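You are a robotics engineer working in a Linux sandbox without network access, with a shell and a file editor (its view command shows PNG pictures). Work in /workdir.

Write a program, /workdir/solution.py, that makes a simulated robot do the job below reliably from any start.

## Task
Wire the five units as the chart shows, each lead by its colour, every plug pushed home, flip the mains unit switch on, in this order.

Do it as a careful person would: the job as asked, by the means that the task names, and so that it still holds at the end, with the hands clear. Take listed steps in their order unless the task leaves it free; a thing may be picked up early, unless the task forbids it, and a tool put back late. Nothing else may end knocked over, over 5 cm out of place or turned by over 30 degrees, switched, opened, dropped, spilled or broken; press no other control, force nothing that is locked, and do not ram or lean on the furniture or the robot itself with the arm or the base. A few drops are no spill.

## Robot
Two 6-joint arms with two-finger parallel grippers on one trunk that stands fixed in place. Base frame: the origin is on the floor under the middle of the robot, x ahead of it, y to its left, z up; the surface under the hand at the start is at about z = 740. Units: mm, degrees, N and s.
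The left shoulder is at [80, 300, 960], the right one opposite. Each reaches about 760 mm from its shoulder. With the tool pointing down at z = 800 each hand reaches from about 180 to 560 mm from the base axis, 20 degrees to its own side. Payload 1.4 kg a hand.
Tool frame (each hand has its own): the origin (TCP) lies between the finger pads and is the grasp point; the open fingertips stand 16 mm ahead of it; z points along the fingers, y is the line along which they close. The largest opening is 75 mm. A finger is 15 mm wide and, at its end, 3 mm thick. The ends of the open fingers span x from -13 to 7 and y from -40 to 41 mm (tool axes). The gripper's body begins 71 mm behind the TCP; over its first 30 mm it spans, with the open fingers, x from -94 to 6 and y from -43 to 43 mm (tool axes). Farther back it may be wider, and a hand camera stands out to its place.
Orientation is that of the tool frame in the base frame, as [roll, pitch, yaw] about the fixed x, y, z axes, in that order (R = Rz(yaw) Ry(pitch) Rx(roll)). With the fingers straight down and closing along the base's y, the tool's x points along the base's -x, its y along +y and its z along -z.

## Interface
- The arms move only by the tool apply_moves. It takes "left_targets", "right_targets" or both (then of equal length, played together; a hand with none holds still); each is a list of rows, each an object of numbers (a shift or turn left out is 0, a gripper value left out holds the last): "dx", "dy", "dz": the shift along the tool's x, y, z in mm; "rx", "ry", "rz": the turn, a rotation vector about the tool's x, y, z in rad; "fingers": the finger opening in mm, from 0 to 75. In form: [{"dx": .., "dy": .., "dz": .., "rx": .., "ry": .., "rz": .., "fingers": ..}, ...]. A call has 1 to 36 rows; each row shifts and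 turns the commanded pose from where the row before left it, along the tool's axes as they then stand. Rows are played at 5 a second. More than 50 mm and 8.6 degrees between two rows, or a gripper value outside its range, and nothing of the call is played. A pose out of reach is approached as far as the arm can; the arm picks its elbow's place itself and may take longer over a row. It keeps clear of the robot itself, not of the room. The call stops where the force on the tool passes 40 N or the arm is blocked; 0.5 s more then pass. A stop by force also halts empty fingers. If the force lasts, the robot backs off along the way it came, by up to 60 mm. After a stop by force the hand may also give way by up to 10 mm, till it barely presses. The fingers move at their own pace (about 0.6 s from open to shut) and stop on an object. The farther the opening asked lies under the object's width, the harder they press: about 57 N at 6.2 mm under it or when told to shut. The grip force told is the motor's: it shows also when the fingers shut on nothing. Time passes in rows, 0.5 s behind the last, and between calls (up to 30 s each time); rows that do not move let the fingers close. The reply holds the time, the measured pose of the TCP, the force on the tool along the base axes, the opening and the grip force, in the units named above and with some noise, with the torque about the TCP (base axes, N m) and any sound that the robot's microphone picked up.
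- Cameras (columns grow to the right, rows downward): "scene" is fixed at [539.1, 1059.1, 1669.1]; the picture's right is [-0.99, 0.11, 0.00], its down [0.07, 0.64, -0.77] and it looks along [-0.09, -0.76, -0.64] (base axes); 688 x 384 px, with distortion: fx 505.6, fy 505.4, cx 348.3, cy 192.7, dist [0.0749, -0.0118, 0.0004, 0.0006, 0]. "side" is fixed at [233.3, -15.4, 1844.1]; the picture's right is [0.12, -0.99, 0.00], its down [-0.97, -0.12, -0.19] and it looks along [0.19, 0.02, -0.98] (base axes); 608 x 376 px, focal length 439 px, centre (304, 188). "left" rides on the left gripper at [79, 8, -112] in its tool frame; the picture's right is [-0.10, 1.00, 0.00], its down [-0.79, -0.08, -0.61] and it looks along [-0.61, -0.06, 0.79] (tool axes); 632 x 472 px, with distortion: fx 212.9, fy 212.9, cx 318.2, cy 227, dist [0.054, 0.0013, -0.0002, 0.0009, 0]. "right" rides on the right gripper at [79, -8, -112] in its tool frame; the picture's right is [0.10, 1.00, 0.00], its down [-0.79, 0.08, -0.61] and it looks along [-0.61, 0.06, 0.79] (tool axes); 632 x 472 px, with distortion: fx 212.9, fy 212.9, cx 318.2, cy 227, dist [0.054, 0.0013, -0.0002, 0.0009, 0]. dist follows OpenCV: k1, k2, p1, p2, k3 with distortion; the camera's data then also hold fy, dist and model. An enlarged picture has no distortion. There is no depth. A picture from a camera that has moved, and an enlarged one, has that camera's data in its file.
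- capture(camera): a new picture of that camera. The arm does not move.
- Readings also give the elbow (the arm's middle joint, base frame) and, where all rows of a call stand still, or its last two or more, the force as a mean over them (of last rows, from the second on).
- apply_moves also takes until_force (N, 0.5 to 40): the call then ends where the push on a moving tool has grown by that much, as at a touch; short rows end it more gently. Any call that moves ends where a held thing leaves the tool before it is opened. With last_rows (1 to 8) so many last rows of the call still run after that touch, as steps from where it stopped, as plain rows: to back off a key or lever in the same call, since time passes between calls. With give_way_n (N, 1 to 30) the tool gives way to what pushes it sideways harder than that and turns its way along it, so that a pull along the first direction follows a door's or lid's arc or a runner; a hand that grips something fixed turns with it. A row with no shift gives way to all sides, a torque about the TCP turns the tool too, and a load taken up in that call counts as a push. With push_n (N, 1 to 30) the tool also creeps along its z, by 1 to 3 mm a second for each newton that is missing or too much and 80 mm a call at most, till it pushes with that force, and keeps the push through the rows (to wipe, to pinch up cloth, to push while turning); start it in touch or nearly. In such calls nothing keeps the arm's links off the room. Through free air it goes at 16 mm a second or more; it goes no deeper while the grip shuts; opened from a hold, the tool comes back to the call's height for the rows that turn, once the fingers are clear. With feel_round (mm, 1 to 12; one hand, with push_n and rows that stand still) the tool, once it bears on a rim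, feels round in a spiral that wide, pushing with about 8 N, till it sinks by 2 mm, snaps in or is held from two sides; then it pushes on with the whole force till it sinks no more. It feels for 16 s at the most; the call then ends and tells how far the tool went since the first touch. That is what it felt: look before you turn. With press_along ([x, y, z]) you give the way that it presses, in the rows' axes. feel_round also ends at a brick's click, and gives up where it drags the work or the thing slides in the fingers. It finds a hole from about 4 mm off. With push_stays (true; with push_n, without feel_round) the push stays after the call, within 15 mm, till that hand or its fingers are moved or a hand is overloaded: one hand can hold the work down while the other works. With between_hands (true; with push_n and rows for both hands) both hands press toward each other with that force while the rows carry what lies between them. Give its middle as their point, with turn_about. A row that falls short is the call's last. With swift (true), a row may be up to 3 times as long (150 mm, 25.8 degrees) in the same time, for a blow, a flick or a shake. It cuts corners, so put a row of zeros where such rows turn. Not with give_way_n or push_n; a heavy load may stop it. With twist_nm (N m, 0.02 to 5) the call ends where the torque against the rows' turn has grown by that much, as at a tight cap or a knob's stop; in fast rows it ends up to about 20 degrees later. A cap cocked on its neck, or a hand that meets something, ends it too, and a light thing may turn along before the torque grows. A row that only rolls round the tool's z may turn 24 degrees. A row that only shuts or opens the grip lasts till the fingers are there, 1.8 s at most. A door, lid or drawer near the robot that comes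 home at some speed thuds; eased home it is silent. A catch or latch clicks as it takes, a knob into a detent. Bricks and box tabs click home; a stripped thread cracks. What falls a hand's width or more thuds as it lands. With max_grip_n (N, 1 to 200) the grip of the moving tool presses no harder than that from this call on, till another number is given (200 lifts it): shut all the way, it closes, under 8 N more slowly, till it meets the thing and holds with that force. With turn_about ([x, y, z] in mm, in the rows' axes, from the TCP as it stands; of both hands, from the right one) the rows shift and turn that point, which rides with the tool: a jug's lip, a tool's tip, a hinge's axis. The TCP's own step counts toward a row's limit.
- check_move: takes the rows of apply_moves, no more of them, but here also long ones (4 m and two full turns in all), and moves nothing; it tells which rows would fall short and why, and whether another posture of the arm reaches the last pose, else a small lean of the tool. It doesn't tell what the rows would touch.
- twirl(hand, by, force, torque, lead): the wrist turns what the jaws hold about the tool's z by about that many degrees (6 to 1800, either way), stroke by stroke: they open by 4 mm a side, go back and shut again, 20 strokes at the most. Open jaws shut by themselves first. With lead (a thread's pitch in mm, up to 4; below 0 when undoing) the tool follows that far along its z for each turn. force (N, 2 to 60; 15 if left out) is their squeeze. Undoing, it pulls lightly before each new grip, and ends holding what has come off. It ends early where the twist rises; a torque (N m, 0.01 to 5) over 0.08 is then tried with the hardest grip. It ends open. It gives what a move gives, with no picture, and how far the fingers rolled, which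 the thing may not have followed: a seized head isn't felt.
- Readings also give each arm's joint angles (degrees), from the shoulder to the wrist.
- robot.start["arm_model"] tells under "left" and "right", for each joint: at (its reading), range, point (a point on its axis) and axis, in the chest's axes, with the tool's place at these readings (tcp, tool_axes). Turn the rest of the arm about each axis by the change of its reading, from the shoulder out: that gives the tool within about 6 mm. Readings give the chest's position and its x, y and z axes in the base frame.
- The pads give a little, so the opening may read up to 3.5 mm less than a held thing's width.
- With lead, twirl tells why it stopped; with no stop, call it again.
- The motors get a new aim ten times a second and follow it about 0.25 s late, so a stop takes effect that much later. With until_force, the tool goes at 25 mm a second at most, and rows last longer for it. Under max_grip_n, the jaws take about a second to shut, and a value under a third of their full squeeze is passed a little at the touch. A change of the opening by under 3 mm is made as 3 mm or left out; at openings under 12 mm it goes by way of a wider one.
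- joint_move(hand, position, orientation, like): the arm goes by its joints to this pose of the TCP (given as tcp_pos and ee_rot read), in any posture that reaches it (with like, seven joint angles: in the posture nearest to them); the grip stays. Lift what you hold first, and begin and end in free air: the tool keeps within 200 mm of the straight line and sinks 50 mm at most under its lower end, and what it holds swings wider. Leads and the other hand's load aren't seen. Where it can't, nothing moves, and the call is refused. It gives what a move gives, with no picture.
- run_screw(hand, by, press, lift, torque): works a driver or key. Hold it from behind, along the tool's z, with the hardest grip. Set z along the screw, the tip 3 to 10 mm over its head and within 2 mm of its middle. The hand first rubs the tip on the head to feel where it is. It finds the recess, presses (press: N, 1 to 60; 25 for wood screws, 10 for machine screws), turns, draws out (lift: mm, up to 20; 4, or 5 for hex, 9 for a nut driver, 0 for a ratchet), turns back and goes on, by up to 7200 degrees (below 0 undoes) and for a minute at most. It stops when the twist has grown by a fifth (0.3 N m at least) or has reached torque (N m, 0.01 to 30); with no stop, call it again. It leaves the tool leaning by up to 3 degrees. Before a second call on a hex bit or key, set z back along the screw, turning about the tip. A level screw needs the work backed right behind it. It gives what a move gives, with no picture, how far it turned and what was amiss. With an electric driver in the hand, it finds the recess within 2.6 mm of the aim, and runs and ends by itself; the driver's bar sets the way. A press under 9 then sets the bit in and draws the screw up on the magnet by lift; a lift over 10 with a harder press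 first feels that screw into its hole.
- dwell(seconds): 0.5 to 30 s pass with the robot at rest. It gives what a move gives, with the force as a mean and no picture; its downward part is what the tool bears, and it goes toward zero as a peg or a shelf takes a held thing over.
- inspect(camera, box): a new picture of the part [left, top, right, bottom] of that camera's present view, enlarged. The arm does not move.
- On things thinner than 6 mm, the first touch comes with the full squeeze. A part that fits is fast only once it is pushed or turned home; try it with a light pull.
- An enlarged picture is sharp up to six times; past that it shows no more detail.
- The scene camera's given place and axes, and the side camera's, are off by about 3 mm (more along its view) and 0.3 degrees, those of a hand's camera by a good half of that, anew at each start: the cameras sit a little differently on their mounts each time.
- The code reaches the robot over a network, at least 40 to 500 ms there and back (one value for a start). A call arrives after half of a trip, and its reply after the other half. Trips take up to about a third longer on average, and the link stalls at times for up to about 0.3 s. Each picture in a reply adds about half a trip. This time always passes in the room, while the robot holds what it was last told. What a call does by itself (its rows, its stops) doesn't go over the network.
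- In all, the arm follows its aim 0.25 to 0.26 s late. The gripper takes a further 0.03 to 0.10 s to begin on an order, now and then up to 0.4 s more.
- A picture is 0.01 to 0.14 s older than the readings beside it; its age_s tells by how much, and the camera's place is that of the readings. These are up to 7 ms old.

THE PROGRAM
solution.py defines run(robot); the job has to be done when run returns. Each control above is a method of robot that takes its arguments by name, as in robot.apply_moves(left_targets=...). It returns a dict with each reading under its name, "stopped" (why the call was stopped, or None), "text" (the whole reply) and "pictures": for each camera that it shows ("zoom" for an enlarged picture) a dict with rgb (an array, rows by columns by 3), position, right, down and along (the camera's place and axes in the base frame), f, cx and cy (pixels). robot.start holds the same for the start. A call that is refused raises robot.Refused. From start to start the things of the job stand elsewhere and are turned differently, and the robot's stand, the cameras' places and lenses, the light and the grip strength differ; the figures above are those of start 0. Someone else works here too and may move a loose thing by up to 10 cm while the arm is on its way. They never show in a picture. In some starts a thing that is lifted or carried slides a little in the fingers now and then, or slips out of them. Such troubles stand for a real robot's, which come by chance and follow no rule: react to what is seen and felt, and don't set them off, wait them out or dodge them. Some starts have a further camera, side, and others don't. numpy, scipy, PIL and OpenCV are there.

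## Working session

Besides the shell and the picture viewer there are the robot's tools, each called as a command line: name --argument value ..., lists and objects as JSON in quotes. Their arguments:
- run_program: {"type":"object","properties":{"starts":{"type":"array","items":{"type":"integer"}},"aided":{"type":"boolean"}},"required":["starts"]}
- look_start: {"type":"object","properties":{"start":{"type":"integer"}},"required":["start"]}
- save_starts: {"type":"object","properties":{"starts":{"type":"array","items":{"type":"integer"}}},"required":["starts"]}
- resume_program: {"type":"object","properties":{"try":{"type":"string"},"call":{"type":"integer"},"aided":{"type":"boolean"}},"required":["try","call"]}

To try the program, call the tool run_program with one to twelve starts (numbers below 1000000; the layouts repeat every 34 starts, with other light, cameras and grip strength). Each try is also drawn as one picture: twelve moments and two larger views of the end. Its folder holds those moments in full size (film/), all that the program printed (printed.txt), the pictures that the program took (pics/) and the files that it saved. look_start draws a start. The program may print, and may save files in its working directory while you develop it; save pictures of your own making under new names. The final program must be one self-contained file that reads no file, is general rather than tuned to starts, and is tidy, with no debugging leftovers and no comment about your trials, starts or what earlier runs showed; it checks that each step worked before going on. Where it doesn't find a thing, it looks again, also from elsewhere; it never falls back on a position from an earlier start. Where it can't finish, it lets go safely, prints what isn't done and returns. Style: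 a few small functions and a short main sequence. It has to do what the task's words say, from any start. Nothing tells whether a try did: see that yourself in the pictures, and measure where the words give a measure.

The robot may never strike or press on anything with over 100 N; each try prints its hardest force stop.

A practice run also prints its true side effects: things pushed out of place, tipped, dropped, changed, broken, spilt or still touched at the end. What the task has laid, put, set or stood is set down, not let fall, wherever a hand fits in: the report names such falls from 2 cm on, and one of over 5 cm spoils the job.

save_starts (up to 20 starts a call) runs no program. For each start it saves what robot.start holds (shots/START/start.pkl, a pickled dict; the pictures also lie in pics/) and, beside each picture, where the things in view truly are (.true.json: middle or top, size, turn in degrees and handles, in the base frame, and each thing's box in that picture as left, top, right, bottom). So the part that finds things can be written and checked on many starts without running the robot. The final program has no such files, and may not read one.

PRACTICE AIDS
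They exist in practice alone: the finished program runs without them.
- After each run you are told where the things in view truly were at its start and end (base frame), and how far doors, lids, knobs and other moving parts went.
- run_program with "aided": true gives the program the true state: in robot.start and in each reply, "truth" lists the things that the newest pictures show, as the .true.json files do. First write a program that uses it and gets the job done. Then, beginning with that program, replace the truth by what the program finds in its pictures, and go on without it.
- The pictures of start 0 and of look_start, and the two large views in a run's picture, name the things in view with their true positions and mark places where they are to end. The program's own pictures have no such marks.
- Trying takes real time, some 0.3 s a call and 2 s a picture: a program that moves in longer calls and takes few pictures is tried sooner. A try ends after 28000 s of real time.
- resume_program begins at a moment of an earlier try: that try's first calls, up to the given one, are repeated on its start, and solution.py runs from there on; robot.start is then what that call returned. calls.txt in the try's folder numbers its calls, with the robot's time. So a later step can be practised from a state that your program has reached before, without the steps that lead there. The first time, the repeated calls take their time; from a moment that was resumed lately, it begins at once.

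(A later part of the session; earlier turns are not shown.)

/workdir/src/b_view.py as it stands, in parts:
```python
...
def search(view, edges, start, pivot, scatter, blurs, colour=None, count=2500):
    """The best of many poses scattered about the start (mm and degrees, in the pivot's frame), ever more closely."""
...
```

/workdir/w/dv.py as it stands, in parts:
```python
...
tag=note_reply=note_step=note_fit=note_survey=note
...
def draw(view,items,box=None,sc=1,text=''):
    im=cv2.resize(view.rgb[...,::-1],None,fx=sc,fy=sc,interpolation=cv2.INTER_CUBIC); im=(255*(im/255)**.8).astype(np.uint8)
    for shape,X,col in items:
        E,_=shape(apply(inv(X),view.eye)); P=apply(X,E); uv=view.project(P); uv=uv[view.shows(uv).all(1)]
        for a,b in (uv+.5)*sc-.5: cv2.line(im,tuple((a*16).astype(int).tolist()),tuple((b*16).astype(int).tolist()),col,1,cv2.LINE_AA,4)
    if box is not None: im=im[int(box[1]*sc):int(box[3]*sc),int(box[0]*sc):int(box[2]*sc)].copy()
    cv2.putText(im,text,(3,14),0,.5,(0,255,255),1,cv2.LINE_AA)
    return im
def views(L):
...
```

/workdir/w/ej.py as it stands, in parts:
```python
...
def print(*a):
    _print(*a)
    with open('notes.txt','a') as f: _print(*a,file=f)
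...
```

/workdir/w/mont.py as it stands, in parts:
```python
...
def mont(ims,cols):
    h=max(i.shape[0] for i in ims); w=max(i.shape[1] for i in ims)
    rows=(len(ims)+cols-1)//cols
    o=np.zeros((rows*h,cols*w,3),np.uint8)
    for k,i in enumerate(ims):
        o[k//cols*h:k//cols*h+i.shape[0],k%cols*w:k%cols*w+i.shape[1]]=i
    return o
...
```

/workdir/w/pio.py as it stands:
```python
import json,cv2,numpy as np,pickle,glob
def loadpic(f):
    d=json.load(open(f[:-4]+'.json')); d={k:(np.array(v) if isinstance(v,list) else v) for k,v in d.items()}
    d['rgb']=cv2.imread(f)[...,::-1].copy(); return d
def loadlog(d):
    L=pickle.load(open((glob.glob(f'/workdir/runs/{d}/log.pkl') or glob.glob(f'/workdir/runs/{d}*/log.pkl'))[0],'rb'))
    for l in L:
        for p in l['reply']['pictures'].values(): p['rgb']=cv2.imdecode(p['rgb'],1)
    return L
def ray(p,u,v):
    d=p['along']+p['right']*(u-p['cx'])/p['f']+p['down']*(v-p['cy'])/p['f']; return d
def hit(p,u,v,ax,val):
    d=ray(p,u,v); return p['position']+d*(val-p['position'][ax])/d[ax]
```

run_program --starts '[17,26,0,1,11,21,27,28]' --aided true

```text
start 17: the program ran to its end; ended at 879 s after 491 calls; force stops 0; side effects: none; picture: runs/022_start17/film.png
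truly, at the start (base frame, mm): yellow lead middle [445.0, 256.0, 744.0]; yellow plug middle [478.0, 364.0, 747.0], turned -17.0 degrees; yellow plug middle [412.0, 147.0, 747.0], turned 163.0 degrees; green lead middle [418.0, -63.0, 744.0]; green plug middle [418.0, 68.0, 747.0], turned 0.0 degrees; green plug middle [419.0, -194.0, 747.0], turned -180.0 degrees; white lead middle [410.0, 112.0, 749.0]; white plug middle [385.0, 246.0, 747.0], turned 13.0 degrees; white plug middle [447.0, -16.0, 747.0], turned -167.0 degrees; red lead middle [328.0, -98.0, 743.0]; red plug middle [365.0, 31.0, 747.0], turned -12.0 degrees; red plug middle [274.0, -220.0, 747.0], turned 153.0 degrees; blue lead middle [327.0, -44.0, 744.0]; blue plug middle [323.0, 135.0, 747.0], turned -1.0 degrees; blue plug middle [341.0, -221.0, 747.0], turned -174.0 degrees; mains unit switch middle [573.0, 49.0, 828.0], slid to 0.0 (shut 0.0, open 18.0)
truly, at the end (base frame, mm): yellow lead middle [457.0, 269.0, 768.0]; yellow plug middle [516.0, 320.0, 780.0], turned -91.0 degrees; yellow plug middle [517.0, 234.0, 780.0], turned -90.0 degrees; green lead middle [453.0, -194.0, 774.0]; green plug middle [525.0, -154.0, 780.0], turned -90.0 degrees; green plug middle [525.0, -255.0, 780.0], turned -90.0 degrees; white lead middle [447.0, 120.0, 771.0]; white plug middle [514.0, 190.0, 780.0], turned -90.0 degrees; white plug middle [514.0, 64.0, 779.0], turned -90.0 degrees; red lead middle [449.0, -36.0, 775.0]; red plug middle [515.0, 16.0, 780.0], turned -90.0 degrees; red plug middle [514.0, -110.0, 781.0], turned -90.0 degrees; blue lead middle [436.0, 33.0, 772.0]; blue plug middle [516.0, 146.0, 780.0], turned -90.0 degrees; blue plug middle [516.0, -66.0, 780.0], turned -91.0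 degrees; mains unit switch middle [573.0, 31.0, 828.0], slid to 18.0 (shut 0.0, open 18.0)
truly, parts that move: mains unit switch slides from 0 (shut) to 18 (open) mm: 0 at the start, 0 to 18 on the way, 18 at the end
All plugs are home and the switch is on.
real 1019

start 26: the program ran to its end; ended at 1770 s after 957 calls; force stops 1, the hardest at 40 N; side effects: none; picture: runs/022_start26/film.png
truly, at the start (base frame, mm): yellow lead middle [458.0, 209.0, 744.0]; yellow plug middle [448.0, 322.0, 747.0], turned 5.0 degrees; yellow plug middle [469.0, 96.0, 747.0], turned -175.0 degrees; green lead middle [482.0, -225.0, 744.0]; green plug middle [481.0, -95.0, 747.0], turned 0.0 degrees; green plug middle [483.0, -356.0, 747.0], turned 179.0 degrees; white lead middle [379.0, 167.0, 743.0]; white plug middle [332.0, 293.0, 747.0], turned 21.0 degrees; white plug middle [427.0, 41.0, 747.0], turned -159.0 degrees; red lead middle [476.0, -138.0, 744.0]; red plug middle [470.0, -4.0, 747.0], turned 3.0 degrees; red plug middle [480.0, -272.0, 747.0], turned -180.0 degrees; blue lead middle [294.0, 2.0, 743.0]; blue plug middle [272.0, 178.0, 747.0], turned 7.0 degrees; blue plug middle [315.0, -175.0, 747.0], turned -173.0 degrees; mains unit switch middle [573.0, 49.0, 828.0], slid to 0.0 (shut 0.0, open 18.0)
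truly, at the end (base frame, mm): yellow lead middle [456.0, 267.0, 774.0]; yellow plug middle [517.0, 320.0, 780.0], turned -91.0 degrees; yellow plug middle [517.0, 234.0, 780.0], turned -90.0 degrees; green lead middle [507.0, -155.0, 766.0]; green plug middle [524.0, -154.0, 780.0], turned -90.0 degrees; green plug middle [525.0, -210.0, 747.0], turned 178.0 degrees; white lead middle [476.0, 116.0, 793.0]; white plug middle [513.0, 189.0, 780.0], turned -87.0 degrees; white plug middle [514.0, 64.0, 780.0], turned -90.0 degrees; red lead middle [489.0, -81.0, 777.0]; red plug middle [514.0, 15.0, 780.0], turned -87.0 degrees; red plug middle [514.0, -110.0, 779.0], turned -91.0 degrees; blue lead middle [437.0, 34.0, 768.0]; blue plug middle [516.0, 146.0, 781.0], turned -90.0 degrees; blue plug middle [516.0, -66.0, 780.0], turned -90.0 degrees; mains unit switch middle [573.0, 49.0, 828.0], slid to 0.0 (shut 0.0, open 18.0)
truly, parts that move: mains unit switch slides from 0 (shut) to 18 (open) mm: 0 at the start, 0 to 0 on the way, 0 at the end
red lead: the plug was held back on its way
red lead: the plug was held back on its way
red lead: the plug was held back on its way
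red lead: the plug was held back on its way
red lead: the plug was held back on its way
red lead: the plug did not go in
red lead: the fingers hold another plug
green lead: the plug lies the other way round
Not done: no plug is home in COIL, and the switch is left off.
real 2428

start 0: the program ran to its end; ended at 738 s after 420 calls; force stops 0; side effects: none; picture: runs/022_start0/film.png
truly, at the start (base frame, mm): yellow lead middle [439.0, 217.0, 744.0]; yellow plug middle [424.0, 330.0, 747.0], turned 8.0 degrees; yellow plug middle [454.0, 105.0, 747.0], turned -172.0 degrees; green lead middle [457.0, -172.0, 744.0]; green plug middle [455.0, -41.0, 747.0], turned 1.0 degrees; green plug middle [459.0, -303.0, 747.0], turned -179.0 degrees; white lead middle [425.0, 263.0, 743.0]; white plug middle [434.0, 397.0, 747.0], turned -4.0 degrees; white plug middle [416.0, 128.0, 747.0], turned 176.0 degrees; red lead middle [356.0, -87.0, 743.0]; red plug middle [412.0, 35.0, 747.0], turned -25.0 degrees; red plug middle [299.0, -210.0, 747.0], turned 155.0 degrees; blue lead middle [267.0, 116.0, 743.0]; blue plug middle [243.0, 293.0, 747.0], turned 8.0 degrees; blue plug middle [290.0, -60.0, 747.0], turned -172.0 degrees; mains unit switch middle [573.0, 49.0, 828.0], slid to 0.0 (shut 0.0, open 18.0)
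truly, at the end (base frame, mm): yellow lead middle [455.0, 267.0, 774.0]; yellow plug middle [516.0, 320.0, 780.0], turned -91.0 degrees; yellow plug middle [516.0, 234.0, 780.0], turned -90.0 degrees; green lead middle [452.0, -194.0, 776.0]; green plug middle [525.0, -154.0, 780.0], turned -90.0 degrees; green plug middle [525.0, -255.0, 780.0], turned -91.0 degrees; white lead middle [446.0, 120.0, 770.0]; white plug middle [515.0, 190.0, 780.0], turned -90.0 degrees; white plug middle [515.0, 64.0, 780.0], turned -89.0 degrees; red lead middle [447.0, -38.0, 770.0]; red plug middle [514.0, 16.0, 779.0], turned -90.0 degrees; red plug middle [515.0, -110.0, 780.0], turned -90.0 degrees; blue lead middle [435.0, 33.0, 771.0]; blue plug middle [516.0, 146.0, 780.0], turned -89.0 degrees; blue plug middle [515.0, -66.0, 781.0], turned -89.0 degrees; mains unit switch middle [573.0, 31.0, 828.0], slid to 18.0 (shut 0.0, open 18.0)
truly, parts that move: mains unit switch slides from 0 (shut) to 18 (open) mm: 0 at the start, 0 to 18 on the way, 18 at the end
All plugs are home and the switch is on.
real 879

start 1: the program ran to its end; ended at 800 s after 465 calls; force stops 0; side effects: none; picture: runs/022_start1/film.png
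truly, at the start (base frame, mm): yellow lead middle [459.0, 217.0, 744.0]; yellow plug middle [475.0, 330.0, 747.0], turned -8.0 degrees; yellow plug middle [444.0, 105.0, 747.0], turned 172.0 degrees; green lead middle [453.0, -217.0, 744.0]; green plug middle [480.0, -88.0, 747.0], turned -12.0 degrees; green plug middle [427.0, -345.0, 747.0], turned 168.0 degrees; white lead middle [389.0, 169.0, 743.0]; white plug middle [373.0, 303.0, 747.0], turned 7.0 degrees; white plug middle [405.0, 36.0, 747.0], turned -173.0 degrees; red lead middle [300.0, -89.0, 743.0]; red plug middle [275.0, 43.0, 747.0], turned 11.0 degrees; red plug middle [324.0, -222.0, 747.0], turned -169.0 degrees; blue lead middle [369.0, 67.0, 743.0]; blue plug middle [328.0, 240.0, 747.0], turned 13.0 degrees; blue plug middle [410.0, -107.0, 747.0], turned -167.0 degrees; mains unit switch middle [573.0, 49.0, 828.0], slid to 0.0 (shut 0.0, open 18.0)
truly, at the end (base frame, mm): yellow lead middle [454.0, 270.0, 771.0]; yellow plug middle [517.0, 320.0, 780.0], turned -90.0 degrees; yellow plug middle [517.0, 234.0, 780.0], turned -90.0 degrees; green lead middle [452.0, -195.0, 773.0]; green plug middle [525.0, -154.0, 780.0], turned -90.0 degrees; green plug middle [525.0, -255.0, 780.0], turned -90.0 degrees; white lead middle [449.0, 117.0, 770.0]; white plug middle [514.0, 190.0, 780.0], turned -91.0 degrees; white plug middle [514.0, 64.0, 780.0], turned -90.0 degrees; red lead middle [447.0, -37.0, 776.0]; red plug middle [514.0, 16.0, 780.0], turned -90.0 degrees; red plug middle [514.0, -110.0, 781.0], turned -91.0 degrees; blue lead middle [437.0, 31.0, 769.0]; blue plug middle [516.0, 146.0, 780.0], turned -89.0 degrees; blue plug middle [516.0, -66.0, 780.0], turned -91.0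 degrees; mains unit switch middle [573.0, 31.0, 828.0], slid to 18.0 (shut 0.0, open 18.0)
truly, parts that move: mains unit switch slides from 0 (shut) to 18 (open) mm: 0 at the start, 0 to 18 on the way, 18 at the end
All plugs are home and the switch is on.
real 942

start 11: the program ran to its end; ended at 2310 s after 1274 calls; force stops 0; side effects: none; picture: runs/022_start11/film.png
truly, at the start (base frame, mm): yellow lead middle [389.0, 161.0, 749.0]; yellow plug middle [338.0, 264.0, 747.0], turned -153.0 degrees; yellow plug middle [430.0, 55.0, 747.0], turned 21.0 degrees; green lead middle [467.0, -180.0, 744.0]; green plug middle [484.0, -51.0, 747.0], turned -8.0 degrees; green plug middle [450.0, -310.0, 747.0], turned 172.0 degrees; white lead middle [407.0, 232.0, 743.0]; white plug middle [440.0, 362.0, 747.0], turned -13.0 degrees; white plug middle [378.0, 101.0, 747.0], turned 171.0 degrees; red lead middle [278.0, -67.0, 743.0]; red plug middle [298.0, 66.0, 747.0], turned -9.0 degrees; red plug middle [258.0, -200.0, 747.0], turned 171.0 degrees; blue lead middle [322.0, 3.0, 743.0]; blue plug middle [312.0, 181.0, 747.0], turned 3.0 degrees; blue plug middle [332.0, -175.0, 747.0], turned -177.0 degrees; mains unit switch middle [573.0, 49.0, 828.0], slid to 0.0 (shut 0.0, open 18.0)
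truly, at the end (base frame, mm): yellow lead middle [453.0, 280.0, 781.0]; yellow plug middle [516.0, 320.0, 780.0], turned 90.0 degrees; yellow plug middle [517.0, 234.0, 780.0], turned 90.0 degrees; green lead middle [453.0, -193.0, 773.0]; green plug middle [525.0, -154.0, 780.0], turned -90.0 degrees; green plug middle [525.0, -255.0, 780.0], turned -90.0 degrees; white lead middle [445.0, 124.0, 771.0]; white plug middle [514.0, 189.0, 780.0], turned -88.0 degrees; white plug middle [515.0, 64.0, 780.0], turned -91.0 degrees; red lead middle [450.0, -35.0, 763.0]; red plug middle [510.0, 16.0, 779.0], turned -89.0 degrees; red plug middle [514.0, -110.0, 780.0], turned -91.0 degrees; blue lead middle [441.0, 31.0, 761.0]; blue plug middle [491.0, 113.0, 748.0], turned 54.0 degrees; blue plug middle [516.0, -65.0, 780.0], turned -92.0 degrees; mains unit switch middle [573.0, 49.0, 828.0], slid to 0.0 (shut 0.0, open 18.0)
truly, parts that move: mains unit switch slides from 0 (shut) to 18 (open) mm: 0 at the start, 0 to 0 on the way, 0 at the end
blue lead: the plug was held back on its way
blue lead: the plug did not go in
Not done: no plug is home in STEP, and the switch is left off.
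real 3301

start 21: the program ran to its end; ended at 1050 s after 502 calls; force stops 0; side effects: none; picture: runs/022_start21/film.png
truly, at the start (base frame, mm): yellow lead middle [419.0, 139.0, 744.0]; yellow plug middle [408.0, 252.0, 747.0], turned 6.0 degrees; yellow plug middle [430.0, 26.0, 747.0], turned -174.0 degrees; green lead middle [442.0, -284.0, 743.0]; green plug middle [424.0, -156.0, 747.0], turned 11.0 degrees; green plug middle [473.0, -413.0, 747.0], turned -169.0 degrees; white lead middle [351.0, 216.0, 743.0]; white plug middle [359.0, 350.0, 747.0], turned -3.0 degrees; white plug middle [343.0, 82.0, 747.0], turned 177.0 degrees; red lead middle [236.0, -128.0, 743.0]; red plug middle [245.0, 7.0, 747.0], turned -4.0 degrees; red plug middle [227.0, -262.0, 747.0], turned 176.0 degrees; blue lead middle [284.0, -7.0, 743.0]; blue plug middle [278.0, 171.0, 747.0], turned 2.0 degrees; blue plug middle [290.0, -185.0, 747.0], turned -178.0 degrees; mains unit switch middle [523.0, -1.0, 828.0], slid to 0.0 (shut 0.0, open 18.0)
truly, at the end (base frame, mm): yellow lead middle [406.0, 217.0, 774.0]; yellow plug middle [467.0, 270.0, 780.0], turned -90.0 degrees; yellow plug middle [467.0, 184.0, 780.0], turned -90.0 degrees; green lead middle [400.0, -248.0, 772.0]; green plug middle [474.0, -204.0, 780.0], turned -91.0 degrees; green plug middle [474.0, -305.0, 780.0], turned -90.0 degrees; white lead middle [432.0, 76.0, 788.0]; white plug middle [464.0, 139.0, 780.0], turned -86.0 degrees; white plug middle [464.0, 14.0, 780.0], turned -46.0 degrees; red lead middle [396.0, -90.0, 772.0]; red plug middle [465.0, -34.0, 780.0], turned -90.0 degrees; red plug middle [465.0, -160.0, 780.0], turned -90.0 degrees; blue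 lead middle [386.0, -14.0, 763.0]; blue plug middle [466.0, 96.0, 780.0], turned -89.0 degrees; blue plug middle [466.0, -116.0, 780.0], turned -90.0 degrees; mains unit switch middle [523.0, -19.0, 828.0], slid to 18.0 (shut 0.0, open 18.0)
truly, parts that move: mains unit switch slides from 0 (shut) to 18 (open) mm: 0 at the start, 0 to 18 on the way, 18 at the end
yellow lead: the fingers did not close on the plug
All plugs are home and the switch is on.
real 1143

start 27: the program ran to its end; ended at 884 s after 511 calls; force stops 0; side effects: none; picture: runs/022_start27/film.png
truly, at the start (base frame, mm): yellow lead middle [417.0, 62.0, 744.0]; yellow plug middle [426.0, 175.0, 747.0], turned -5.0 degrees; yellow plug middle [408.0, -51.0, 747.0], turned 175.0 degrees; green lead middle [404.0, -288.0, 744.0]; green plug middle [435.0, -161.0, 747.0], turned -14.0 degrees; green plug middle [374.0, -415.0, 747.0], turned 166.0 degrees; white lead middle [444.0, 134.0, 743.0]; white plug middle [438.0, 269.0, 747.0], turned 3.0 degrees; white plug middle [451.0, 0.0, 747.0], turned -177.0 degrees; red lead middle [241.0, -208.0, 746.0]; red plug middle [228.0, -73.0, 747.0], turned 4.0 degrees; red plug middle [246.0, -342.0, 747.0], turned -176.0 degrees; blue lead middle [254.0, -81.0, 743.0]; blue plug middle [262.0, 97.0, 747.0], turned -3.0 degrees; blue plug middle [246.0, -259.0, 747.0], turned 177.0 degrees; mains unit switch middle [523.0, -51.0, 828.0], slid to 0.0 (shut 0.0, open 18.0)
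truly, at the end (base frame, mm): yellow lead middle [406.0, 166.0, 775.0]; yellow plug middle [467.0, 220.0, 780.0], turned -90.0 degrees; yellow plug middle [467.0, 134.0, 780.0], turned -90.0 degrees; green lead middle [402.0, -295.0, 773.0]; green plug middle [475.0, -254.0, 780.0], turned -90.0 degrees; green plug middle [475.0, -355.0, 780.0], turned -90.0 degrees; white lead middle [396.0, 21.0, 769.0]; white plug middle [465.0, 90.0, 780.0], turned -90.0 degrees; white plug middle [464.0, -36.0, 780.0], turned -90.0 degrees; red lead middle [402.0, -134.0, 772.0]; red plug middle [465.0, -84.0, 780.0], turned -91.0 degrees; red plug middle [465.0, -210.0, 780.0], turned -90.0 degrees; blue lead middle [385.0, -66.0, 768.0]; blue plug middle [466.0, 46.0, 780.0], turned -89.0 degrees; blue plug middle [465.0, -166.0, 779.0], turned -91.0 degrees; mains unit switch middle [523.0, -69.0, 828.0], slid to 18.0 (shut 0.0, open 18.0)
truly, parts that move: mains unit switch slides from 0 (shut) to 18 (open) mm: 0 at the start, 0 to 18 on the way, 18 at the end
All plugs are home and the switch is on.
real 999

start 28: the program ran to its end; ended at 1087 s after 524 calls; force stops 3, the hardest at 40 N; side effects: none; picture: runs/022_start28/film.png
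truly, at the start (base frame, mm): yellow lead middle [389.0, 142.0, 744.0]; yellow plug middle [392.0, 256.0, 747.0], turned -2.0 degrees; yellow plug middle [386.0, 29.0, 747.0], turned 178.0 degrees; green lead middle [401.0, -302.0, 744.0]; green plug middle [396.0, -171.0, 747.0], turned 2.0 degrees; green plug middle [406.0, -433.0, 747.0], turned -178.0 degrees; white lead middle [337.0, 98.0, 743.0]; white plug middle [334.0, 233.0, 747.0], turned 1.0 degrees; white plug middle [341.0, -36.0, 747.0], turned -179.0 degrees; red lead middle [257.0, -180.0, 743.0]; red plug middle [299.0, -52.0, 747.0], turned -18.0 degrees; red plug middle [214.0, -307.0, 747.0], turned 162.0 degrees; blue lead middle [253.0, 11.0, 743.0]; blue plug middle [276.0, 187.0, 747.0], turned -7.0 degrees; blue plug middle [230.0, -166.0, 747.0], turned 173.0 degrees; mains unit switch middle [523.0, -51.0, 828.0], slid to 0.0 (shut 0.0, open 18.0)
truly, at the end (base frame, mm): yellow lead middle [405.0, 167.0, 773.0]; yellow plug middle [466.0, 220.0, 780.0], turned -90.0 degrees; yellow plug middle [466.0, 134.0, 780.0], turned -90.0 degrees; green lead middle [400.0, -298.0, 772.0]; green plug middle [474.0, -254.0, 780.0], turned -90.0 degrees; green plug middle [475.0, -355.0, 780.0], turned -90.0 degrees; white lead middle [434.0, 23.0, 779.0]; white plug middle [465.0, 89.0, 780.0], turned -88.0 degrees; white plug middle [464.0, -36.0, 780.0], turned -91.0 degrees; red lead middle [397.0, -137.0, 769.0]; red plug middle [464.0, -84.0, 779.0], turned -90.0 degrees; red plug middle [463.0, -210.0, 780.0], turned -90.0 degrees; blue lead middle [386.0, -66.0, 768.0]; blue plug middle [466.0, 46.0, 780.0], turned -89.0 degrees; blue plug middle [466.0, -166.0, 780.0], turned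 -90.0 degrees; mains unit switch middle [523.0, -69.0, 828.0], slid to 18.0 (shut 0.0, open 18.0)
truly, parts that move: mains unit switch slides from 0 (shut) to 18 (open) mm: 0 at the start, 0 to 18 on the way, 18 at the end
All plugs are home and the switch is on.
real 1345
```

```bash
cd /workdir && python3 w/sum.py 022_start26 022_start11 | cut -c1-330
```

```text
## /022_start11
 crossed {'white'}
14 g MOTOR/r (476,-62|80) g0,-40,0: h0.91 h0.97 w13.1 H0.88 f.81/.92 f.78/.88 2.4 7.0 10.9 13.7 p16:15.4 p19:18.0 p22:19.4 p25:29.8* HOME crossed {'white'}
54 g COIL/r (410,-324|-70) g0,-40,0: h1.0 h0.98 w14.3 H0.9 f.94/.96 f.8/.94 3.0 8.4 10.7 11.7 p16:12.8 p19:14.3 p22:17.8 p25:20.3 p28:23.5 p28:26.3 p31:30.4*! HOME crossed {'white'}
95 y START/l (424,54|-70) g0,-40,0: h0.97 h0.99 w12.9 H0.83 f.75/.94 f.84/.92 1.7 5.7 10.4 12.3 p16:15.8* HOME crossed {'white'}
132 y KEY/l (316,318|140) g0,0,180 MOVE: h0.95 h0.96 w12.9 crossed {'white'}
154 y KEY/l (344,322|110) g0,-20,0 MOVE: h0.95 h0.98 w13.8 crossed {'white'}
177 y KEY/l (384,292|30) g0,-40,0: h0.98 h0.98 w12.9 H0.81 f.86/.96 f.83/.91 2.4 4.5 5.9 9.2 p16:9.8 p19:10.3 p22:10.8 p25:11.3 p28:11.8! p28:12.1! p31:11.5! p31:11.0! p34:11.1! p34:15.1*! HOME
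220 w SUPPLY/l (442,362|70) g0,-40,0: h0.88 h0.95 w12.9 H0.85 f.83/.89 f.84/.91 2.0 3.4 5.5 7.5 p16:10.2* HOME crossed {'blue'}
256 w LOGIC/l (348,10|-100) g0,-40,0: h0.93 h0.98 w12.9 H0.88 f.78/.91 f.76/.92 1.9 4.9 7.7 11.7* HOME crossed {'blue'}
292 r LOAD/r (294,64|80) g0,-40,0: h0.9 h0.88 w13.1 H0.79 f.88/.89 f.84/.91 5.5 8.2 10.5 11.9 p16:13.0 p19:13.8 p22:13.6 p25:13.6 p28:13.6 p28:13.6 p31:13.5 p31:13.6 p34:13.7 p34:13.5 p34:13.5 p36:13.6 NO SNAP seated LOAD 1.0
349 r POWER/l (290,-116|-130) g0,-20,0 MOVE: h0.98 h0.98 w12.9
373 r POWER/r (388,-118|-40) g0,-40,0: h0.96 h0.92 w13.4 H0.83 f.86/.83 f.82/.88 2.0 4.5 6.7 10.8* HOME
407 b STEP/l (502,12|20) g0,-20,0 MOVE LEAD: h0.72 L0.93/1.0 aside 4.1 w2.7 SNAG [-36. 5. SNAG [-42. 14. <blue lead: the plug was held back on its way>
435 b PULSE/l (326,-160|-110) g0,-40,0: h1.0 h1.0 w14.1 H0.9 f.94/.84 f.91/.8 4.2 7.1 9.7 13.8* HOME
471 b STEP/l (464,120|30) g0,-40,0: h0.91 h0.78 w12.9 H0.68 SLID f.75/.83 f.81/.8 8.2 9.0 9.2 9.2 p16:9.3 p19:9.4 p22:9.5 p25:9.5 p28:9.4 p28:9.5 p31:-3.7! NO SNAP seated STEP 0.35
520 b STEP/l (498,140|10) g0,-40,0: h0.84 h0.97 w12.9 H0.8 f.61/.82 SLID f.8/.8 5.2 7.0 7.1 7.4 p16:7.2 p19:7.4 p22:7.5 p25:7.4 p28:-8.3! NO SNAP seated STEP 0.39
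566 b STEP/l (494,140|0) g0,-40,0: h0.9 h0.98 w12.9 H0.77 f.86/.84 f.78/.78 7.2 7.6 7.8 7.9 p16:7.8 p19:7.9 p22:7.8 p25:7.7 p28:7.6 p28:7.8 p31:-3.0! NO SNAP seated STEP 0.41
614 b STEP/l (494,120|-20) g0,-40,0: h0.88 h0.86 w13.3 H0.73 f.71/.82 f.82/.83 5.4 5.9 6.2 6.4 MISS f.77/.84 f.83/.85 5.6 6.0 6.1 MISS f.82/.86 f.82/.85 5.8 6.3 6.3 MISS f.84/.79 f.85/.83 6.4 6.8 6.9 MISS <blue lead: the plug did not go in>
685 b STEP/l (410,144|20) g0,-40,0: h0.78 h0.85 w13.3 H0.72 f.68/.56 f.67/.84 f.72/.79 5.9 6.6 6.8 7.1 p16:7.0 p19:7.0 p22:7.1 p25:7.2 p28:7.1 p28:7.1 p31:-4.0! NO SNAP seated STEP 0.4
735 b STEP/l (488,100|-30) g0,-40,0: h0.9 h0.92 w13.1 H0.86 f.93/.81 f.87/.82 4.8 5.9 6.2 6.2 MISS f.89/.85 f.77/.81 4.4 6.0 6.3 6.3 p16:6.5 p19:6.6 p22:6.5 p25:6.4 p28:-3.2! NO SNAP seated STEP 0.38
793 b STEP/l (490,104|-30) g0,-40,0: h0.91 h0.89 w13.1 H0.89 f.91/.82 f.81/.76 4.5 5.5 5.6 6.1 MISS f.85/.82 f.83/.78 5.5 6.6 7.2 7.4 p16:7.5 p19:7.6 p22:7.4 p25:7.6 p28:-9.0! NO SNAP seated STEP 0.35
851 b STEP/l (492,112|-30) g0,-40,0: h0.88 h0.96 w13.1 H0.62 f.73/.86 f.7/.82 6.5 7.6 7.8 7.8 p16:7.7 p19:7.7 p22:7.6 p25:7.7 p28:7.5 p28:7.6 p31:-6.4! NO SNAP seated STEP 0.44
899 b STEP/l (492,110|-30) g0,-40,0: h0.85 h0.97 w13.3 H0.64 f.72/.85 f.75/.78 7.3 8.5 8.6 9.0 p16:8.4 p19:8.5 p22:8.5 p25:8.7 p28:8.7 p28:8.9 p31:2.5! p31:-0.5! p34:-1.4! NO SNAP seated STEP 0.43
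949 b STEP/l (496,106|-40) g0,-46,0: h0.92 L0.6/0.75 h0.92 w13.3 H0.66 SLID f.88/.82 f.84/.82 9.3 10.0 10.1 10.2 p16:10.2 p19:10.5 p22:10.6 p25:10.4 p28:10.4 p28:10.5 p31:-0.3! p31:3.9! p34:-1.6! NO SNAP seated STEP 0.42
999 b STEP/l (488,106|-30) g0,-40,0: h0.86 h1.0 w13.3 H0.78 f.82/.76 f.8/.85 6.8 7.4 7.6 7.8 p16:8.2 p19:8.3 p22:8.2 p25:7.9 p28:7.8 p28:7.8 p31:-5.3! NO SNAP seated STEP 0.42
1047 b STEP/l (492,106|-40) g0,-40,0: h0.86 h0.9 w13.1 H0.76 f.84/.84 f.85/.79 8.3 9.1 9.2 9.4 p16:9.4 p19:9.5 p22:9.5 p25:9.6 p28:-2.0! NO SNAP seated STEP 0.36
1093 b STEP/l (490,108|-40) g0,-40,0: h0.88 h0.98 w13.3 H0.75 f.85/.8 f.82/.84 7.0 7.3 7.8 7.9 p16:8.0 p19:7.9 p22:7.7 p25:7.9 p28:7.8 p28:-3.0! NO SNAP seated STEP 0.39
1140 b STEP/l (490,106|-40) g0,-40,0: h0.9 h0.99 w13.1 H0.77 f.8/.85 f.75/.81 7.6 8.9 8.9 9.1 p16:9.2 p19:9.3 p22:9.2 p25:9.2 p28:9.3 p28:-2.7! NO SNAP seated STEP 0.39
1187 b STEP/l (484,104|-30) g0,-40,0: h0.92 h0.82 w13.3 H0.72 f.85/.87 f.83/.77 6.6 7.1 7.1 7.5 p16:7.4 p19:7.3 p22:7.2 p25:7.3 p28:-3.8! NO SNAP seated STEP 0.42
1233 b STEP/l (490,108|-40) g0,-40,0: h0.9 h1.0 w13.1 H0.58 SLID f.9/.85 f.83/.85 5.5 6.7 7.1 7.1 p16:7.7 p19:7.6 p22:7.6 p25:7.5 p28:-6.6! NO SNAP seated STEP 0.45 <Not done: no plug is home in STEP, and the switch is left off.> <real 3301>
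## /022_start26
14 y START/l (464,96|-80) g0,-40,0: h0.99 h0.97 w13.0 H0.77 f.84/.94 f.72/.93 2.4 4.4 5.6 8.4 p16:9.7 p19:10.5 p22:11.3 p25:12.5 p28:14.5* HOME
54 y KEY/l (406,388|80) g0,-40,0: h0.99 h0.93 w14.2 H0.88 f.85/.95 f.86/.87 1.8 4.0 7.9 10.0 p16:11.2 p19:14.5* HOME
91 w LOGIC/l (424,38|-70) g0,-40,0: h0.89 h0.94 w13.0 H0.9 f.73/.91 f.82/.95 1.8 4.5 6.3 9.1 p16:11.1* HOME
127 w SUPPLY/l (326,228|110) g0,18,0 MOVE: h1.0 h1.0 w13.0
150 w SUPPLY/l (328,214|80) g0,-20,0 MOVE: h0.87 h0.95 w14.0
172 w SUPPLY/l (434,214|20) g0,-40,0: h0.89 h0.96 w13.8 H0.84 f.77/.88 f.8/.9 2.5 3.3 4.5 6.5 p16:9.8* HOME
206 r POWER/r (472,-272|-90) g0,-34,0: h0.93 h0.94 w13.0 H0.82 f.67/.87 f.81/.88 3.1 5.9 7.9 12.7* HOME
242 r LOAD/r (410,84|80) g0,-40,0: h0.85 L0.34/1.0 h1.0 w13.2 H0.8 SNAG [-25. -48. SNAG [-27. -2. <red lead: the plug was held back on its way>
273 r LOAD/l (436,88|20) g0,-40,0: h0.88 h0.89 w13.2 H0.82 SNAG [-21. -45. SNAG [-23. -46. <red lead: the plug was held back on its way>
304 r LOAD/r (426,88|30) g0,-40,0 MOVE: h0.82 h0.95 w12.8
325 r LOAD/l (430,84|30) g0,-40,0: h0.91 h0.81 w13.1 H0.81 SNAG [-13. -42. SNAG [-19. -39. <red lead: the plug was held back on its way>
356 r LOAD/l (428,90|30) g0,-40,0: h0.89 h0.84 w13.1 H0.75 SNAG [-12. -41. SNAG [-19. -38. <red lead: the plug was held back on its way>
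387 r LOAD/r (414,90|40) g0,-20,0 MOVE: h0.66 h0.84 w12.9 SNAG [-42. -50. SNAG [-18. -27. <red lead: the plug was held back on its way> POP seated POWER 0.89 seated LOGIC 0.15 seated SUPPLY 0.93 seated START 0.94 seated KEY 0.93
454 w LOGIC/l (472,18|-40) g0,-40,0: h0.94 h0.98 w14.2 H0.64 f.77/.88 f.77/.89 2.5 3.9 5.1 7.2 p16:10.0* HOME
490 r LOAD/r (396,80|40) g14,-20,-2 MOVE: h0.9 h0.88 w13.4
513 r LOAD/l (418,32|0) g0,-40,0: h0.88 h0.87 w14.0 H0.58 f.61/.9 f.64/.83 5.7 6.2 6.0 MISS f.64/.79 f.66/.83 6.2 6.4 6.9 MISS f.66/.82 f.59/.83 5.2 5.6 5.5 MISS f.64/.83 f.61/.85 6.7 7.0 6.9 MISS <red lead: the plug did not go in>
583 r LOAD/l (414,22|-10) g0,-40,0: h0.76 h0.87 w13.8 H0.69 <red lead: the fingers hold another plug>
606 r LOAD/r (414,26|0) g0,-20,0 MOVE: h0.95 h0.91 w13.8
627 r LOAD/l (420,20|10) g0,-40,0: h0.9 h0.83 w13.2 H0.63 f.58/.88 f.59/.87 4.2 4.6 4.9 5.2 MISS f.51/.88 f.46/.86 5.8 6.3 6.7 7.1 p16:7.3 p19:7.6 p22:8.2 p25:8.4 p28:8.6 p28:8.8 p31:8.8! p31:8.6! p34:8.9! p34:9.0! p34:9.1! p36:9.3! NO SNAP seated LOAD 0.98 regrip [ 2.7 H0.84 f.83/.87 p16:12.8*
702 g MOTOR/r (384,24|120) g0,-40,0: h0.94 h0.91 w13.2 H0.86 f.85/.86 f.88/.79 f.79/.82 f.83/.83 2.2 2.3 2.5 MISS f.81/.79 f.79/.76 1.6 2.0 1.9 MISS f.81/.8 f.85/.81 1.6 1.7 1.8 MISS f.84/.79 f.79/.85 f.75/.85 2.0 7.6 16.4 21.4 p16:29.9* HOME
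781 b PULSE/l (312,-172|-80) g0,-40,0: h0.95 h1.0 w14.2 H0.84 f.79/.83 f.83/.74 1.1 4.3 8.5 10.1 p16:11.2 p19:14.9* HOME
819 b STEP/r (276,162|110) g0,-20,0 MOVE: h0.92 h0.97 w14.2
842 b STEP/l (396,124|40) g0,-40,0: h0.96 h0.96 w14.1 H0.72 f.73/.78 f.61/.82 0.5 0.8 2.6 5.7 p16:7.1 p19:7.3 p22:8.9 p25:10.9* HOME
892 g COIL/r (522,-190|60) g-13,-40,5 MOVE LEAD: h0.85 L1.0/0.0 <green lead: the plug lies the other way round> <Not done: no plug is home in COIL, and the switch is left off.> <real 2428>
```

```bash
cd /workdir && cat w/sv.py; grep -n "survey" runs/022_start26/notes.txt | cut -d' ' -f1 | cut -d: -f2 | tr '\n' ' '; echo; grep "survey" runs/022_start11/notes.txt | cut -d' ' -f1 | tr '\n' ' '
```

```text
from dv import *
# sv.py run,idx.. : the table from above at the surveys that end before these calls
ims=[]; G=np.stack(np.broadcast_arrays(*np.ogrid[570:240:-1.3,400:-400:-1.3],TABLE+12),-1)
for a in sys.argv[1:]:
  run,*idx=a.split(','); L=loadlog(run); V=[v for v in views(L) if v.tag[:1]==('survey',)]
  for i in map(int,idx):
    k=min(range(0,len(V),4),key=lambda k:abs(V[k+3].i-i)); im=np.zeros(G.shape,np.uint8)
    for pair in(V[k:k+2],V[k+2:k+4]):
        _,filled,row=pair[0].tag; [mask(v) for v in pair]; r,sh=sight_row(pair,row,filled=filled)
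        for v in pair:
            v.move(row@inv(r)); v.hidden[:]=0; px=v.project(G); ok=v.shows(px)&(G[...,1]*(1 if v.hand=='left' else -1)>=0); im[ok]=sample(v.rgb,px)[ok]
    im=(255*(im[...,::-1]/255)**.7).astype(np.uint8); cv2.putText(im,f'{run} {V[k+3].i}',(3,248),0,.5,(0,255,255),1,cv2.LINE_AA); ims.append(im)
cv2.imwrite('w/m.png',mont(ims,2))
14 54 91 127 150 172 206 242 273 304 325 356 387 454 490 513 583 606 627 702 781 819 842 880 886 892 907 913 919 925 931 937 943 949 955 
14 54 95 132 154 177 220 256 292 349 373 407 435 471 520 566 614 685 735 793 851 899 949 999 1047 1093 1140 1187 1233 
```

```bash
cd /workdir && python3 w/sv.py 022_start11,14,220,292,349,407,435,471,520 && cp w/m.png w/m1.png && python3 w/sv.py 022_start26,14,206,242,273,454,702,781,892 && cp w/m.png w/m2.png; grep -E "^(30[0-9]|31[0-9]|32[0-9]|33[0-9]|34[0-3]|47[0-9]|48[0-9]|49[0-9]) " runs/022_start11/notes.txt | grep -E "fit|held|seated|feel|take|width" | cut -c1-200
```

```text
300 t521 width 13.1
301 t521 held 0.79 [ 1.8 -1.3 -1.3  0.4 -2.   0.2]
309 t533 fit 0.88 0.89 tip [-29.6  -8.1  -7.5  -0.9   4.1  -1.9] dheld [-0.  -0.4  0.6  0.1 -0.2 -0.1] [([472.0, 9.0, 771.0], -92.0, 89)]
312 t538 fit 0.84 0.91 tip [-6.2 -1.1 -3.  -0.4 -0.3 -0.1] dheld [-0.  -0.3 -0.  -0.7 -0.1 -0.2] [([494.0, 15.0, 776.0], -90.0, 93)]
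313 t543   feel 3 5.5 [ 6.3  0.3  4.1  0.5 -1.2 -0.3] [-0.1  2.6 -0.4] set()
314 t547   feel 3 8.2 [ 9.  -1.3  0.4  0.1 -0.9 -0.3] [-4.2 -1.8 -0.8] set()
315 t549   feel 8 10.5 [12.5 -2.6  1.4 -0.2 -1.  -0.3] [-7.4  0.1 -0.2] set()
316 t551   feel 13 11.9 [15.1 -3.3  1.7 -0.2 -1.2 -0.8] [-13.8  -1.1   0.3] set()
338 t609 seated LOAD 1.0 [-0.9  0.1  0.  -0.9  3.5  1.1]
478 t834 take 0 [-1.1 -2.5  2.3 -0.1 -0.3  0.2]
479 t835 width 12.9
480 t835 held 0.68 [-3.5  0.4 -1.9 -0.4 -8.4  0.5]
487 t845 fit 0.75 0.83 tip [-28.   -3.2  -9.8   1.9   8.2   1.2] dheld [ 3.4  0.  -0.1  1.3  7.8  0.7] [([467.0, 143.0, 777.0], -4.0, 80)]
490 t851 fit 0.81 0.8 tip [-7.5 -0.2 -3.   1.1  0.1 -0.2] dheld [-0.2  0.   0.   0.5 -0.3 -0.1] [([488.0, 147.0, 779.0], 6.0, 87)]
491 t856   feel 3 8.2 [ 8.9 -1.6  7.2 -0.7 -2.   0.2] [-1.4 -0.8 -0.9] set()
492 t860   feel 3 9.0 [ 9.7  0.1 -2.2 -0.1 -0.3 -0.1] [-5.4  1.  -0.3] set()
493 t862   feel 8 9.2 [11.2  0.3 -1.1 -0.1 -0.5 -0.1] [-6.9  0.3 -1.4] set()
494 t865   feel 13 9.2 [12.4  0.6 -0.4 -0.2 -0.7 -0.2] [-12.4   0.6   0.3] set()
```

View /workdir/w/m1.png

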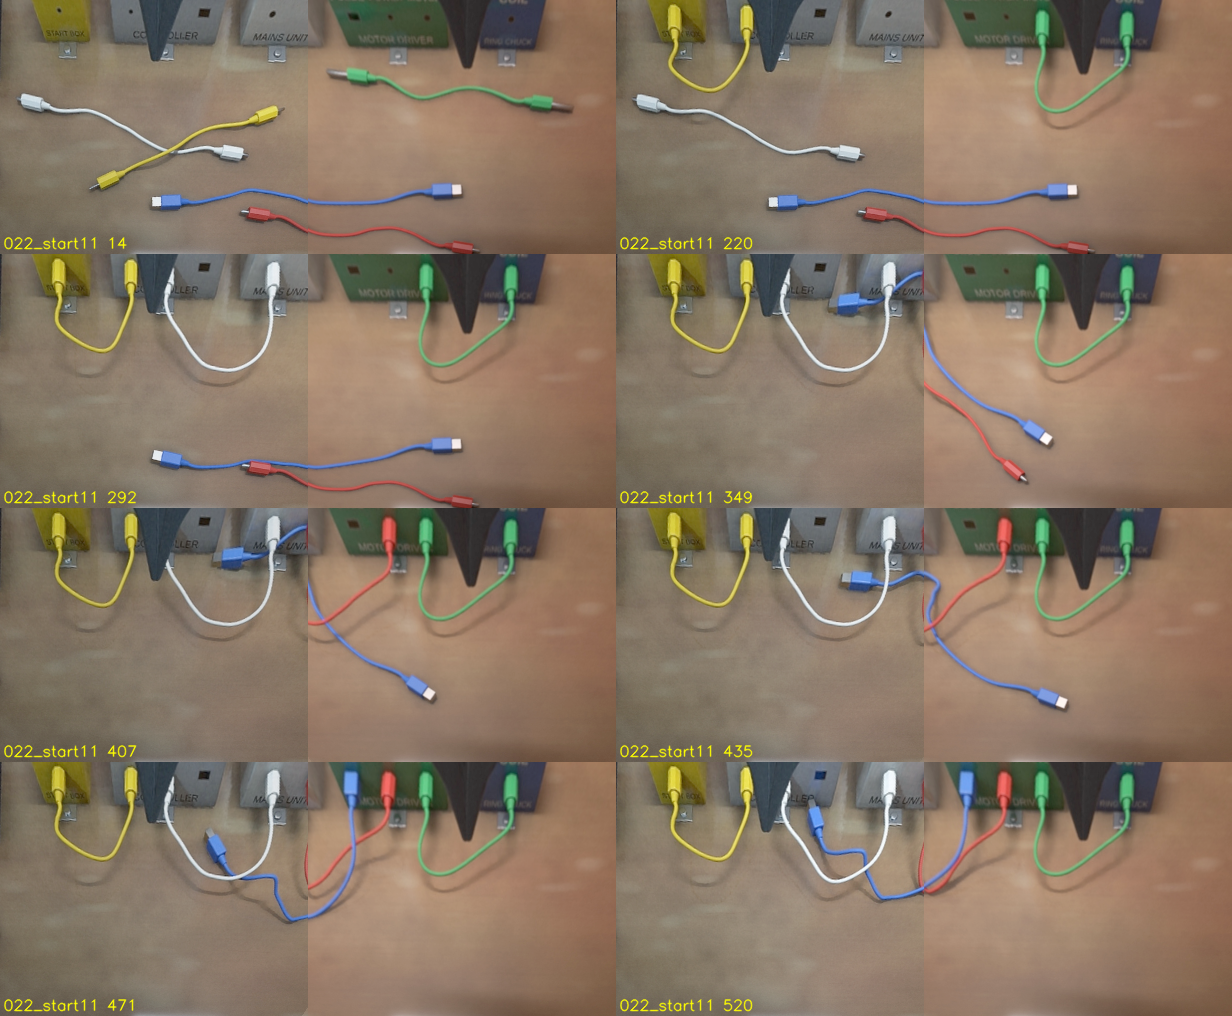

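View /workdir/w/m2.png

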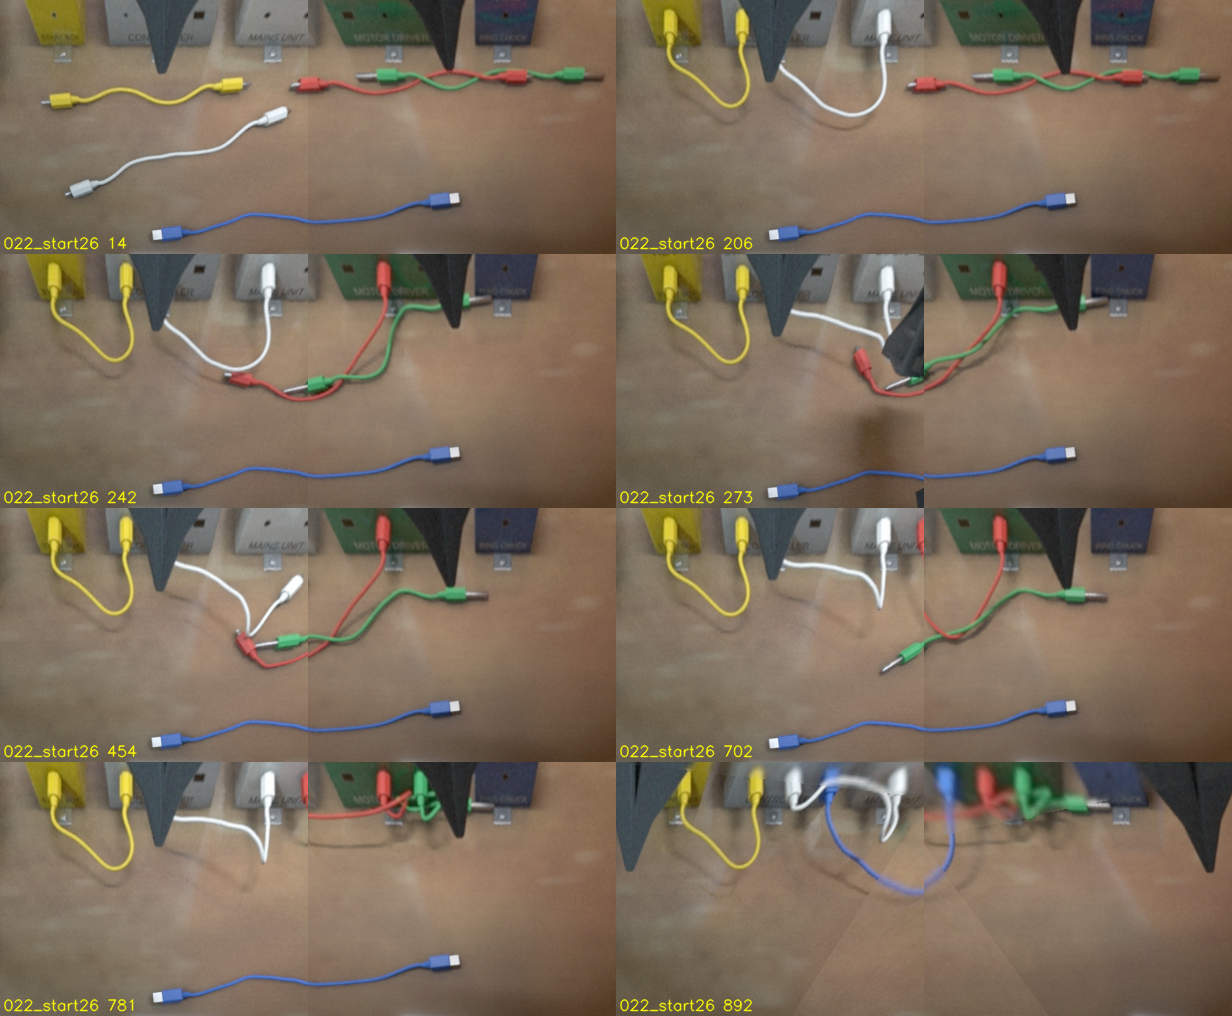

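```bash
cd /workdir && cat > w/bw.py <<'EOF'
import re,glob,collections
W=collections.defaultdict(list)
for d in sorted(glob.glob('runs/01[89]*')+glob.glob('runs/02[02]*')):
    f=(glob.glob(d+'/notes.txt')+[d+'/printed.txt'])[0]; c=None; b=[]; o=[]; odd=[]
    for l in open(f):
        if ' == ' in l: c=l.split()[3]
        if ' width ' in l: (b if c=='blue' else o).append(float(l.split()[-1]))
        m=re.search(r' fit .*\], (\S+), (\S+)\)\]',l)
        if m and c=='blue' and abs(float(m[1])+90)>20: odd.append(m[1])
    print(d[5:],'blue',b[:7],'others min',min([x for x in o if x>11],default=0),odd[:4])
EOF
python3 w/bw.py; python3 - <<'EOF'
import sys; sys.path.insert(0,'w')
from dv import *
L=loadlog('022_start11'); last=None
for i,l in enumerate(L[:520]):
    for t in l['reply'].get('truth') or []:
        if t['name']=='red plug' and t['centre'][2]>775 and abs(t['centre'][1]-16)<6 and t['centre']!=last: last=t['centre']; print(i,l['tag'][:1],last,end='; ')
V=[v for v in views(L) if v.call=='inspect']
ims=[]
for i in (301,312,338,438,475,477,480,490):
    v=min(V,key=lambda v:abs(v.i-i)); ims.append(cv2.resize(draw(v,[],text=f'{v.i} {v.tag[0]}'),(395,295)))
cv2.imwrite('w/m.png',mont(ims,4))
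EOF
```

```text
018_start10 blue [14.1, 14.1, 14.1, 14.1] others min 12.9 []
018_start14 blue [14.5, 14.5, 14.0, 14.0, 2.0, 14.0] others min 13.0 []
018_start18 blue [14.0, 14.3, 14.0, 14.3, 14.0] others min 12.9 []
018_start2 blue [14.1, 14.1] others min 12.8 []
018_start3 blue [13.9, 14.1] others min 13.0 []
018_start5 blue [0.0, 0.0, 14.4, 14.1, 14.1, 14.4, 14.4] others min 12.8 []
018_start6 blue [14.3, 14.1, 14.1] others min 12.7 []
018_start7 blue [14.1, 14.4, 14.1] others min 12.9 []
019_start12 blue [14.1, 14.1, 14.1] others min 12.5 []
019_start13 blue [14.3, 14.3, 14.5] others min 13.0 []
019_start15 blue [14.0, 14.0, 14.3] others min 12.9 []
019_start16 blue [14.0, 14.0, 14.0] others min 13.0 []
019_start17 blue [13.9, 14.0, 14.0, 14.1, 14.4, 14.0, 14.0] others min 12.7 []
019_start4 blue [14.1, 14.1, 14.1] others min 12.5 []
019_start8 blue [14.0, 14.3, 14.0, 14.3] others min 12.9 []
019_start9 blue [14.1, 14.2, 14.2] others min 12.9 []
020_start17 blue [14.3, 14.1, 14.1, 14.1] others min 12.7 []
020_start19 blue [14.3, 14.0, 14.3] others min 12.7 []
020_start20 blue [14.0, 14.0, 14.0] others min 12.9 []
020_start22 blue [14.3, 14.3] others min 12.9 []
020_start23 blue [14.3, 14.3] others min 12.7 []
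020_start24 blue [14.2, 14.2, 14.2] others min 12.9 []
020_start25 blue [13.9, 14.2, 14.2] others min 12.9 []
020_start26 blue [14.0, 14.2, 14.3] others min 12.8 []
022_start0 blue [14.2, 13.9, 14.4] others min 12.7 []
022_start1 blue [14.2, 14.2, 13.9] others min 12.8 []
022_start11 blue [2.7, 14.1, 12.9, 12.9, 12.9, 13.3, 13.3] others min 12.9 ['-4.0', '6.0', '-164.0', '174.0']
022_start17 blue [14.1, 14.0, 14.1, 14.1] others min 12.7 []
022_start21 blue [14.2, 14.2, 14.2] others min 13.0 []
022_start26 blue [14.2, 14.2, 14.1] others min 12.8 []
022_start27 blue [14.0, 14.3, 14.0, 14.3] others min 13.0 []
022_start28 blue [14.3, 14.3, 14.3] others min 13.0 []
310 ('fit',) [494.0, 15.0, 776.0]; 313 ('feel',) [505.0, 18.0, 783.0]; 314 ('feel',) [508.0, 16.0, 779.0]; 315 ('feel',) [510.0, 16.0, 780.0]; 316 ('feel',) [511.0, 16.0, 779.0]; 317 ('push',) [512.0, 16.0, 780.0]; 321 ('push',) [512.0, 16.0, 779.0]; 322 ('push',) [512.0, 16.0, 780.0]; 323 ('push',) [513.0, 16.0, 780.0]; 324 ('push',) [512.0, 16.0, 780.0]; 325 ('push',) [513.0, 16.0, 780.0]; 326 ('push',) [512.0, 16.0, 780.0]; 328 ('push',) [512.0, 16.0, 779.0]; 329 ('push',) [512.0, 16.0, 780.0]; 331 ('push',) [512.0, 16.0, 781.0]; 412 ('take',) [512.0, 15.0, 779.0]; 413 ('take',) [511.0, 16.0, 780.0]; 414 ('carry',) [511.0, 17.0, 781.0]; 415 ('carry',) [511.0, 15.0, 780.0]; 418 ('carry',) [511.0, 15.0, 781.0]; 419 ('carry',) [511.0, 14.0, 782.0]; 420 ('carry',) [511.0, 15.0, 782.0]; 425 ('recover',) [510.0, 15.0, 779.0]; 428 ('recover',) [510.0, 15.0, 781.0]; 494 ('feel',) [510.0, 15.0, 780.0]; 
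```

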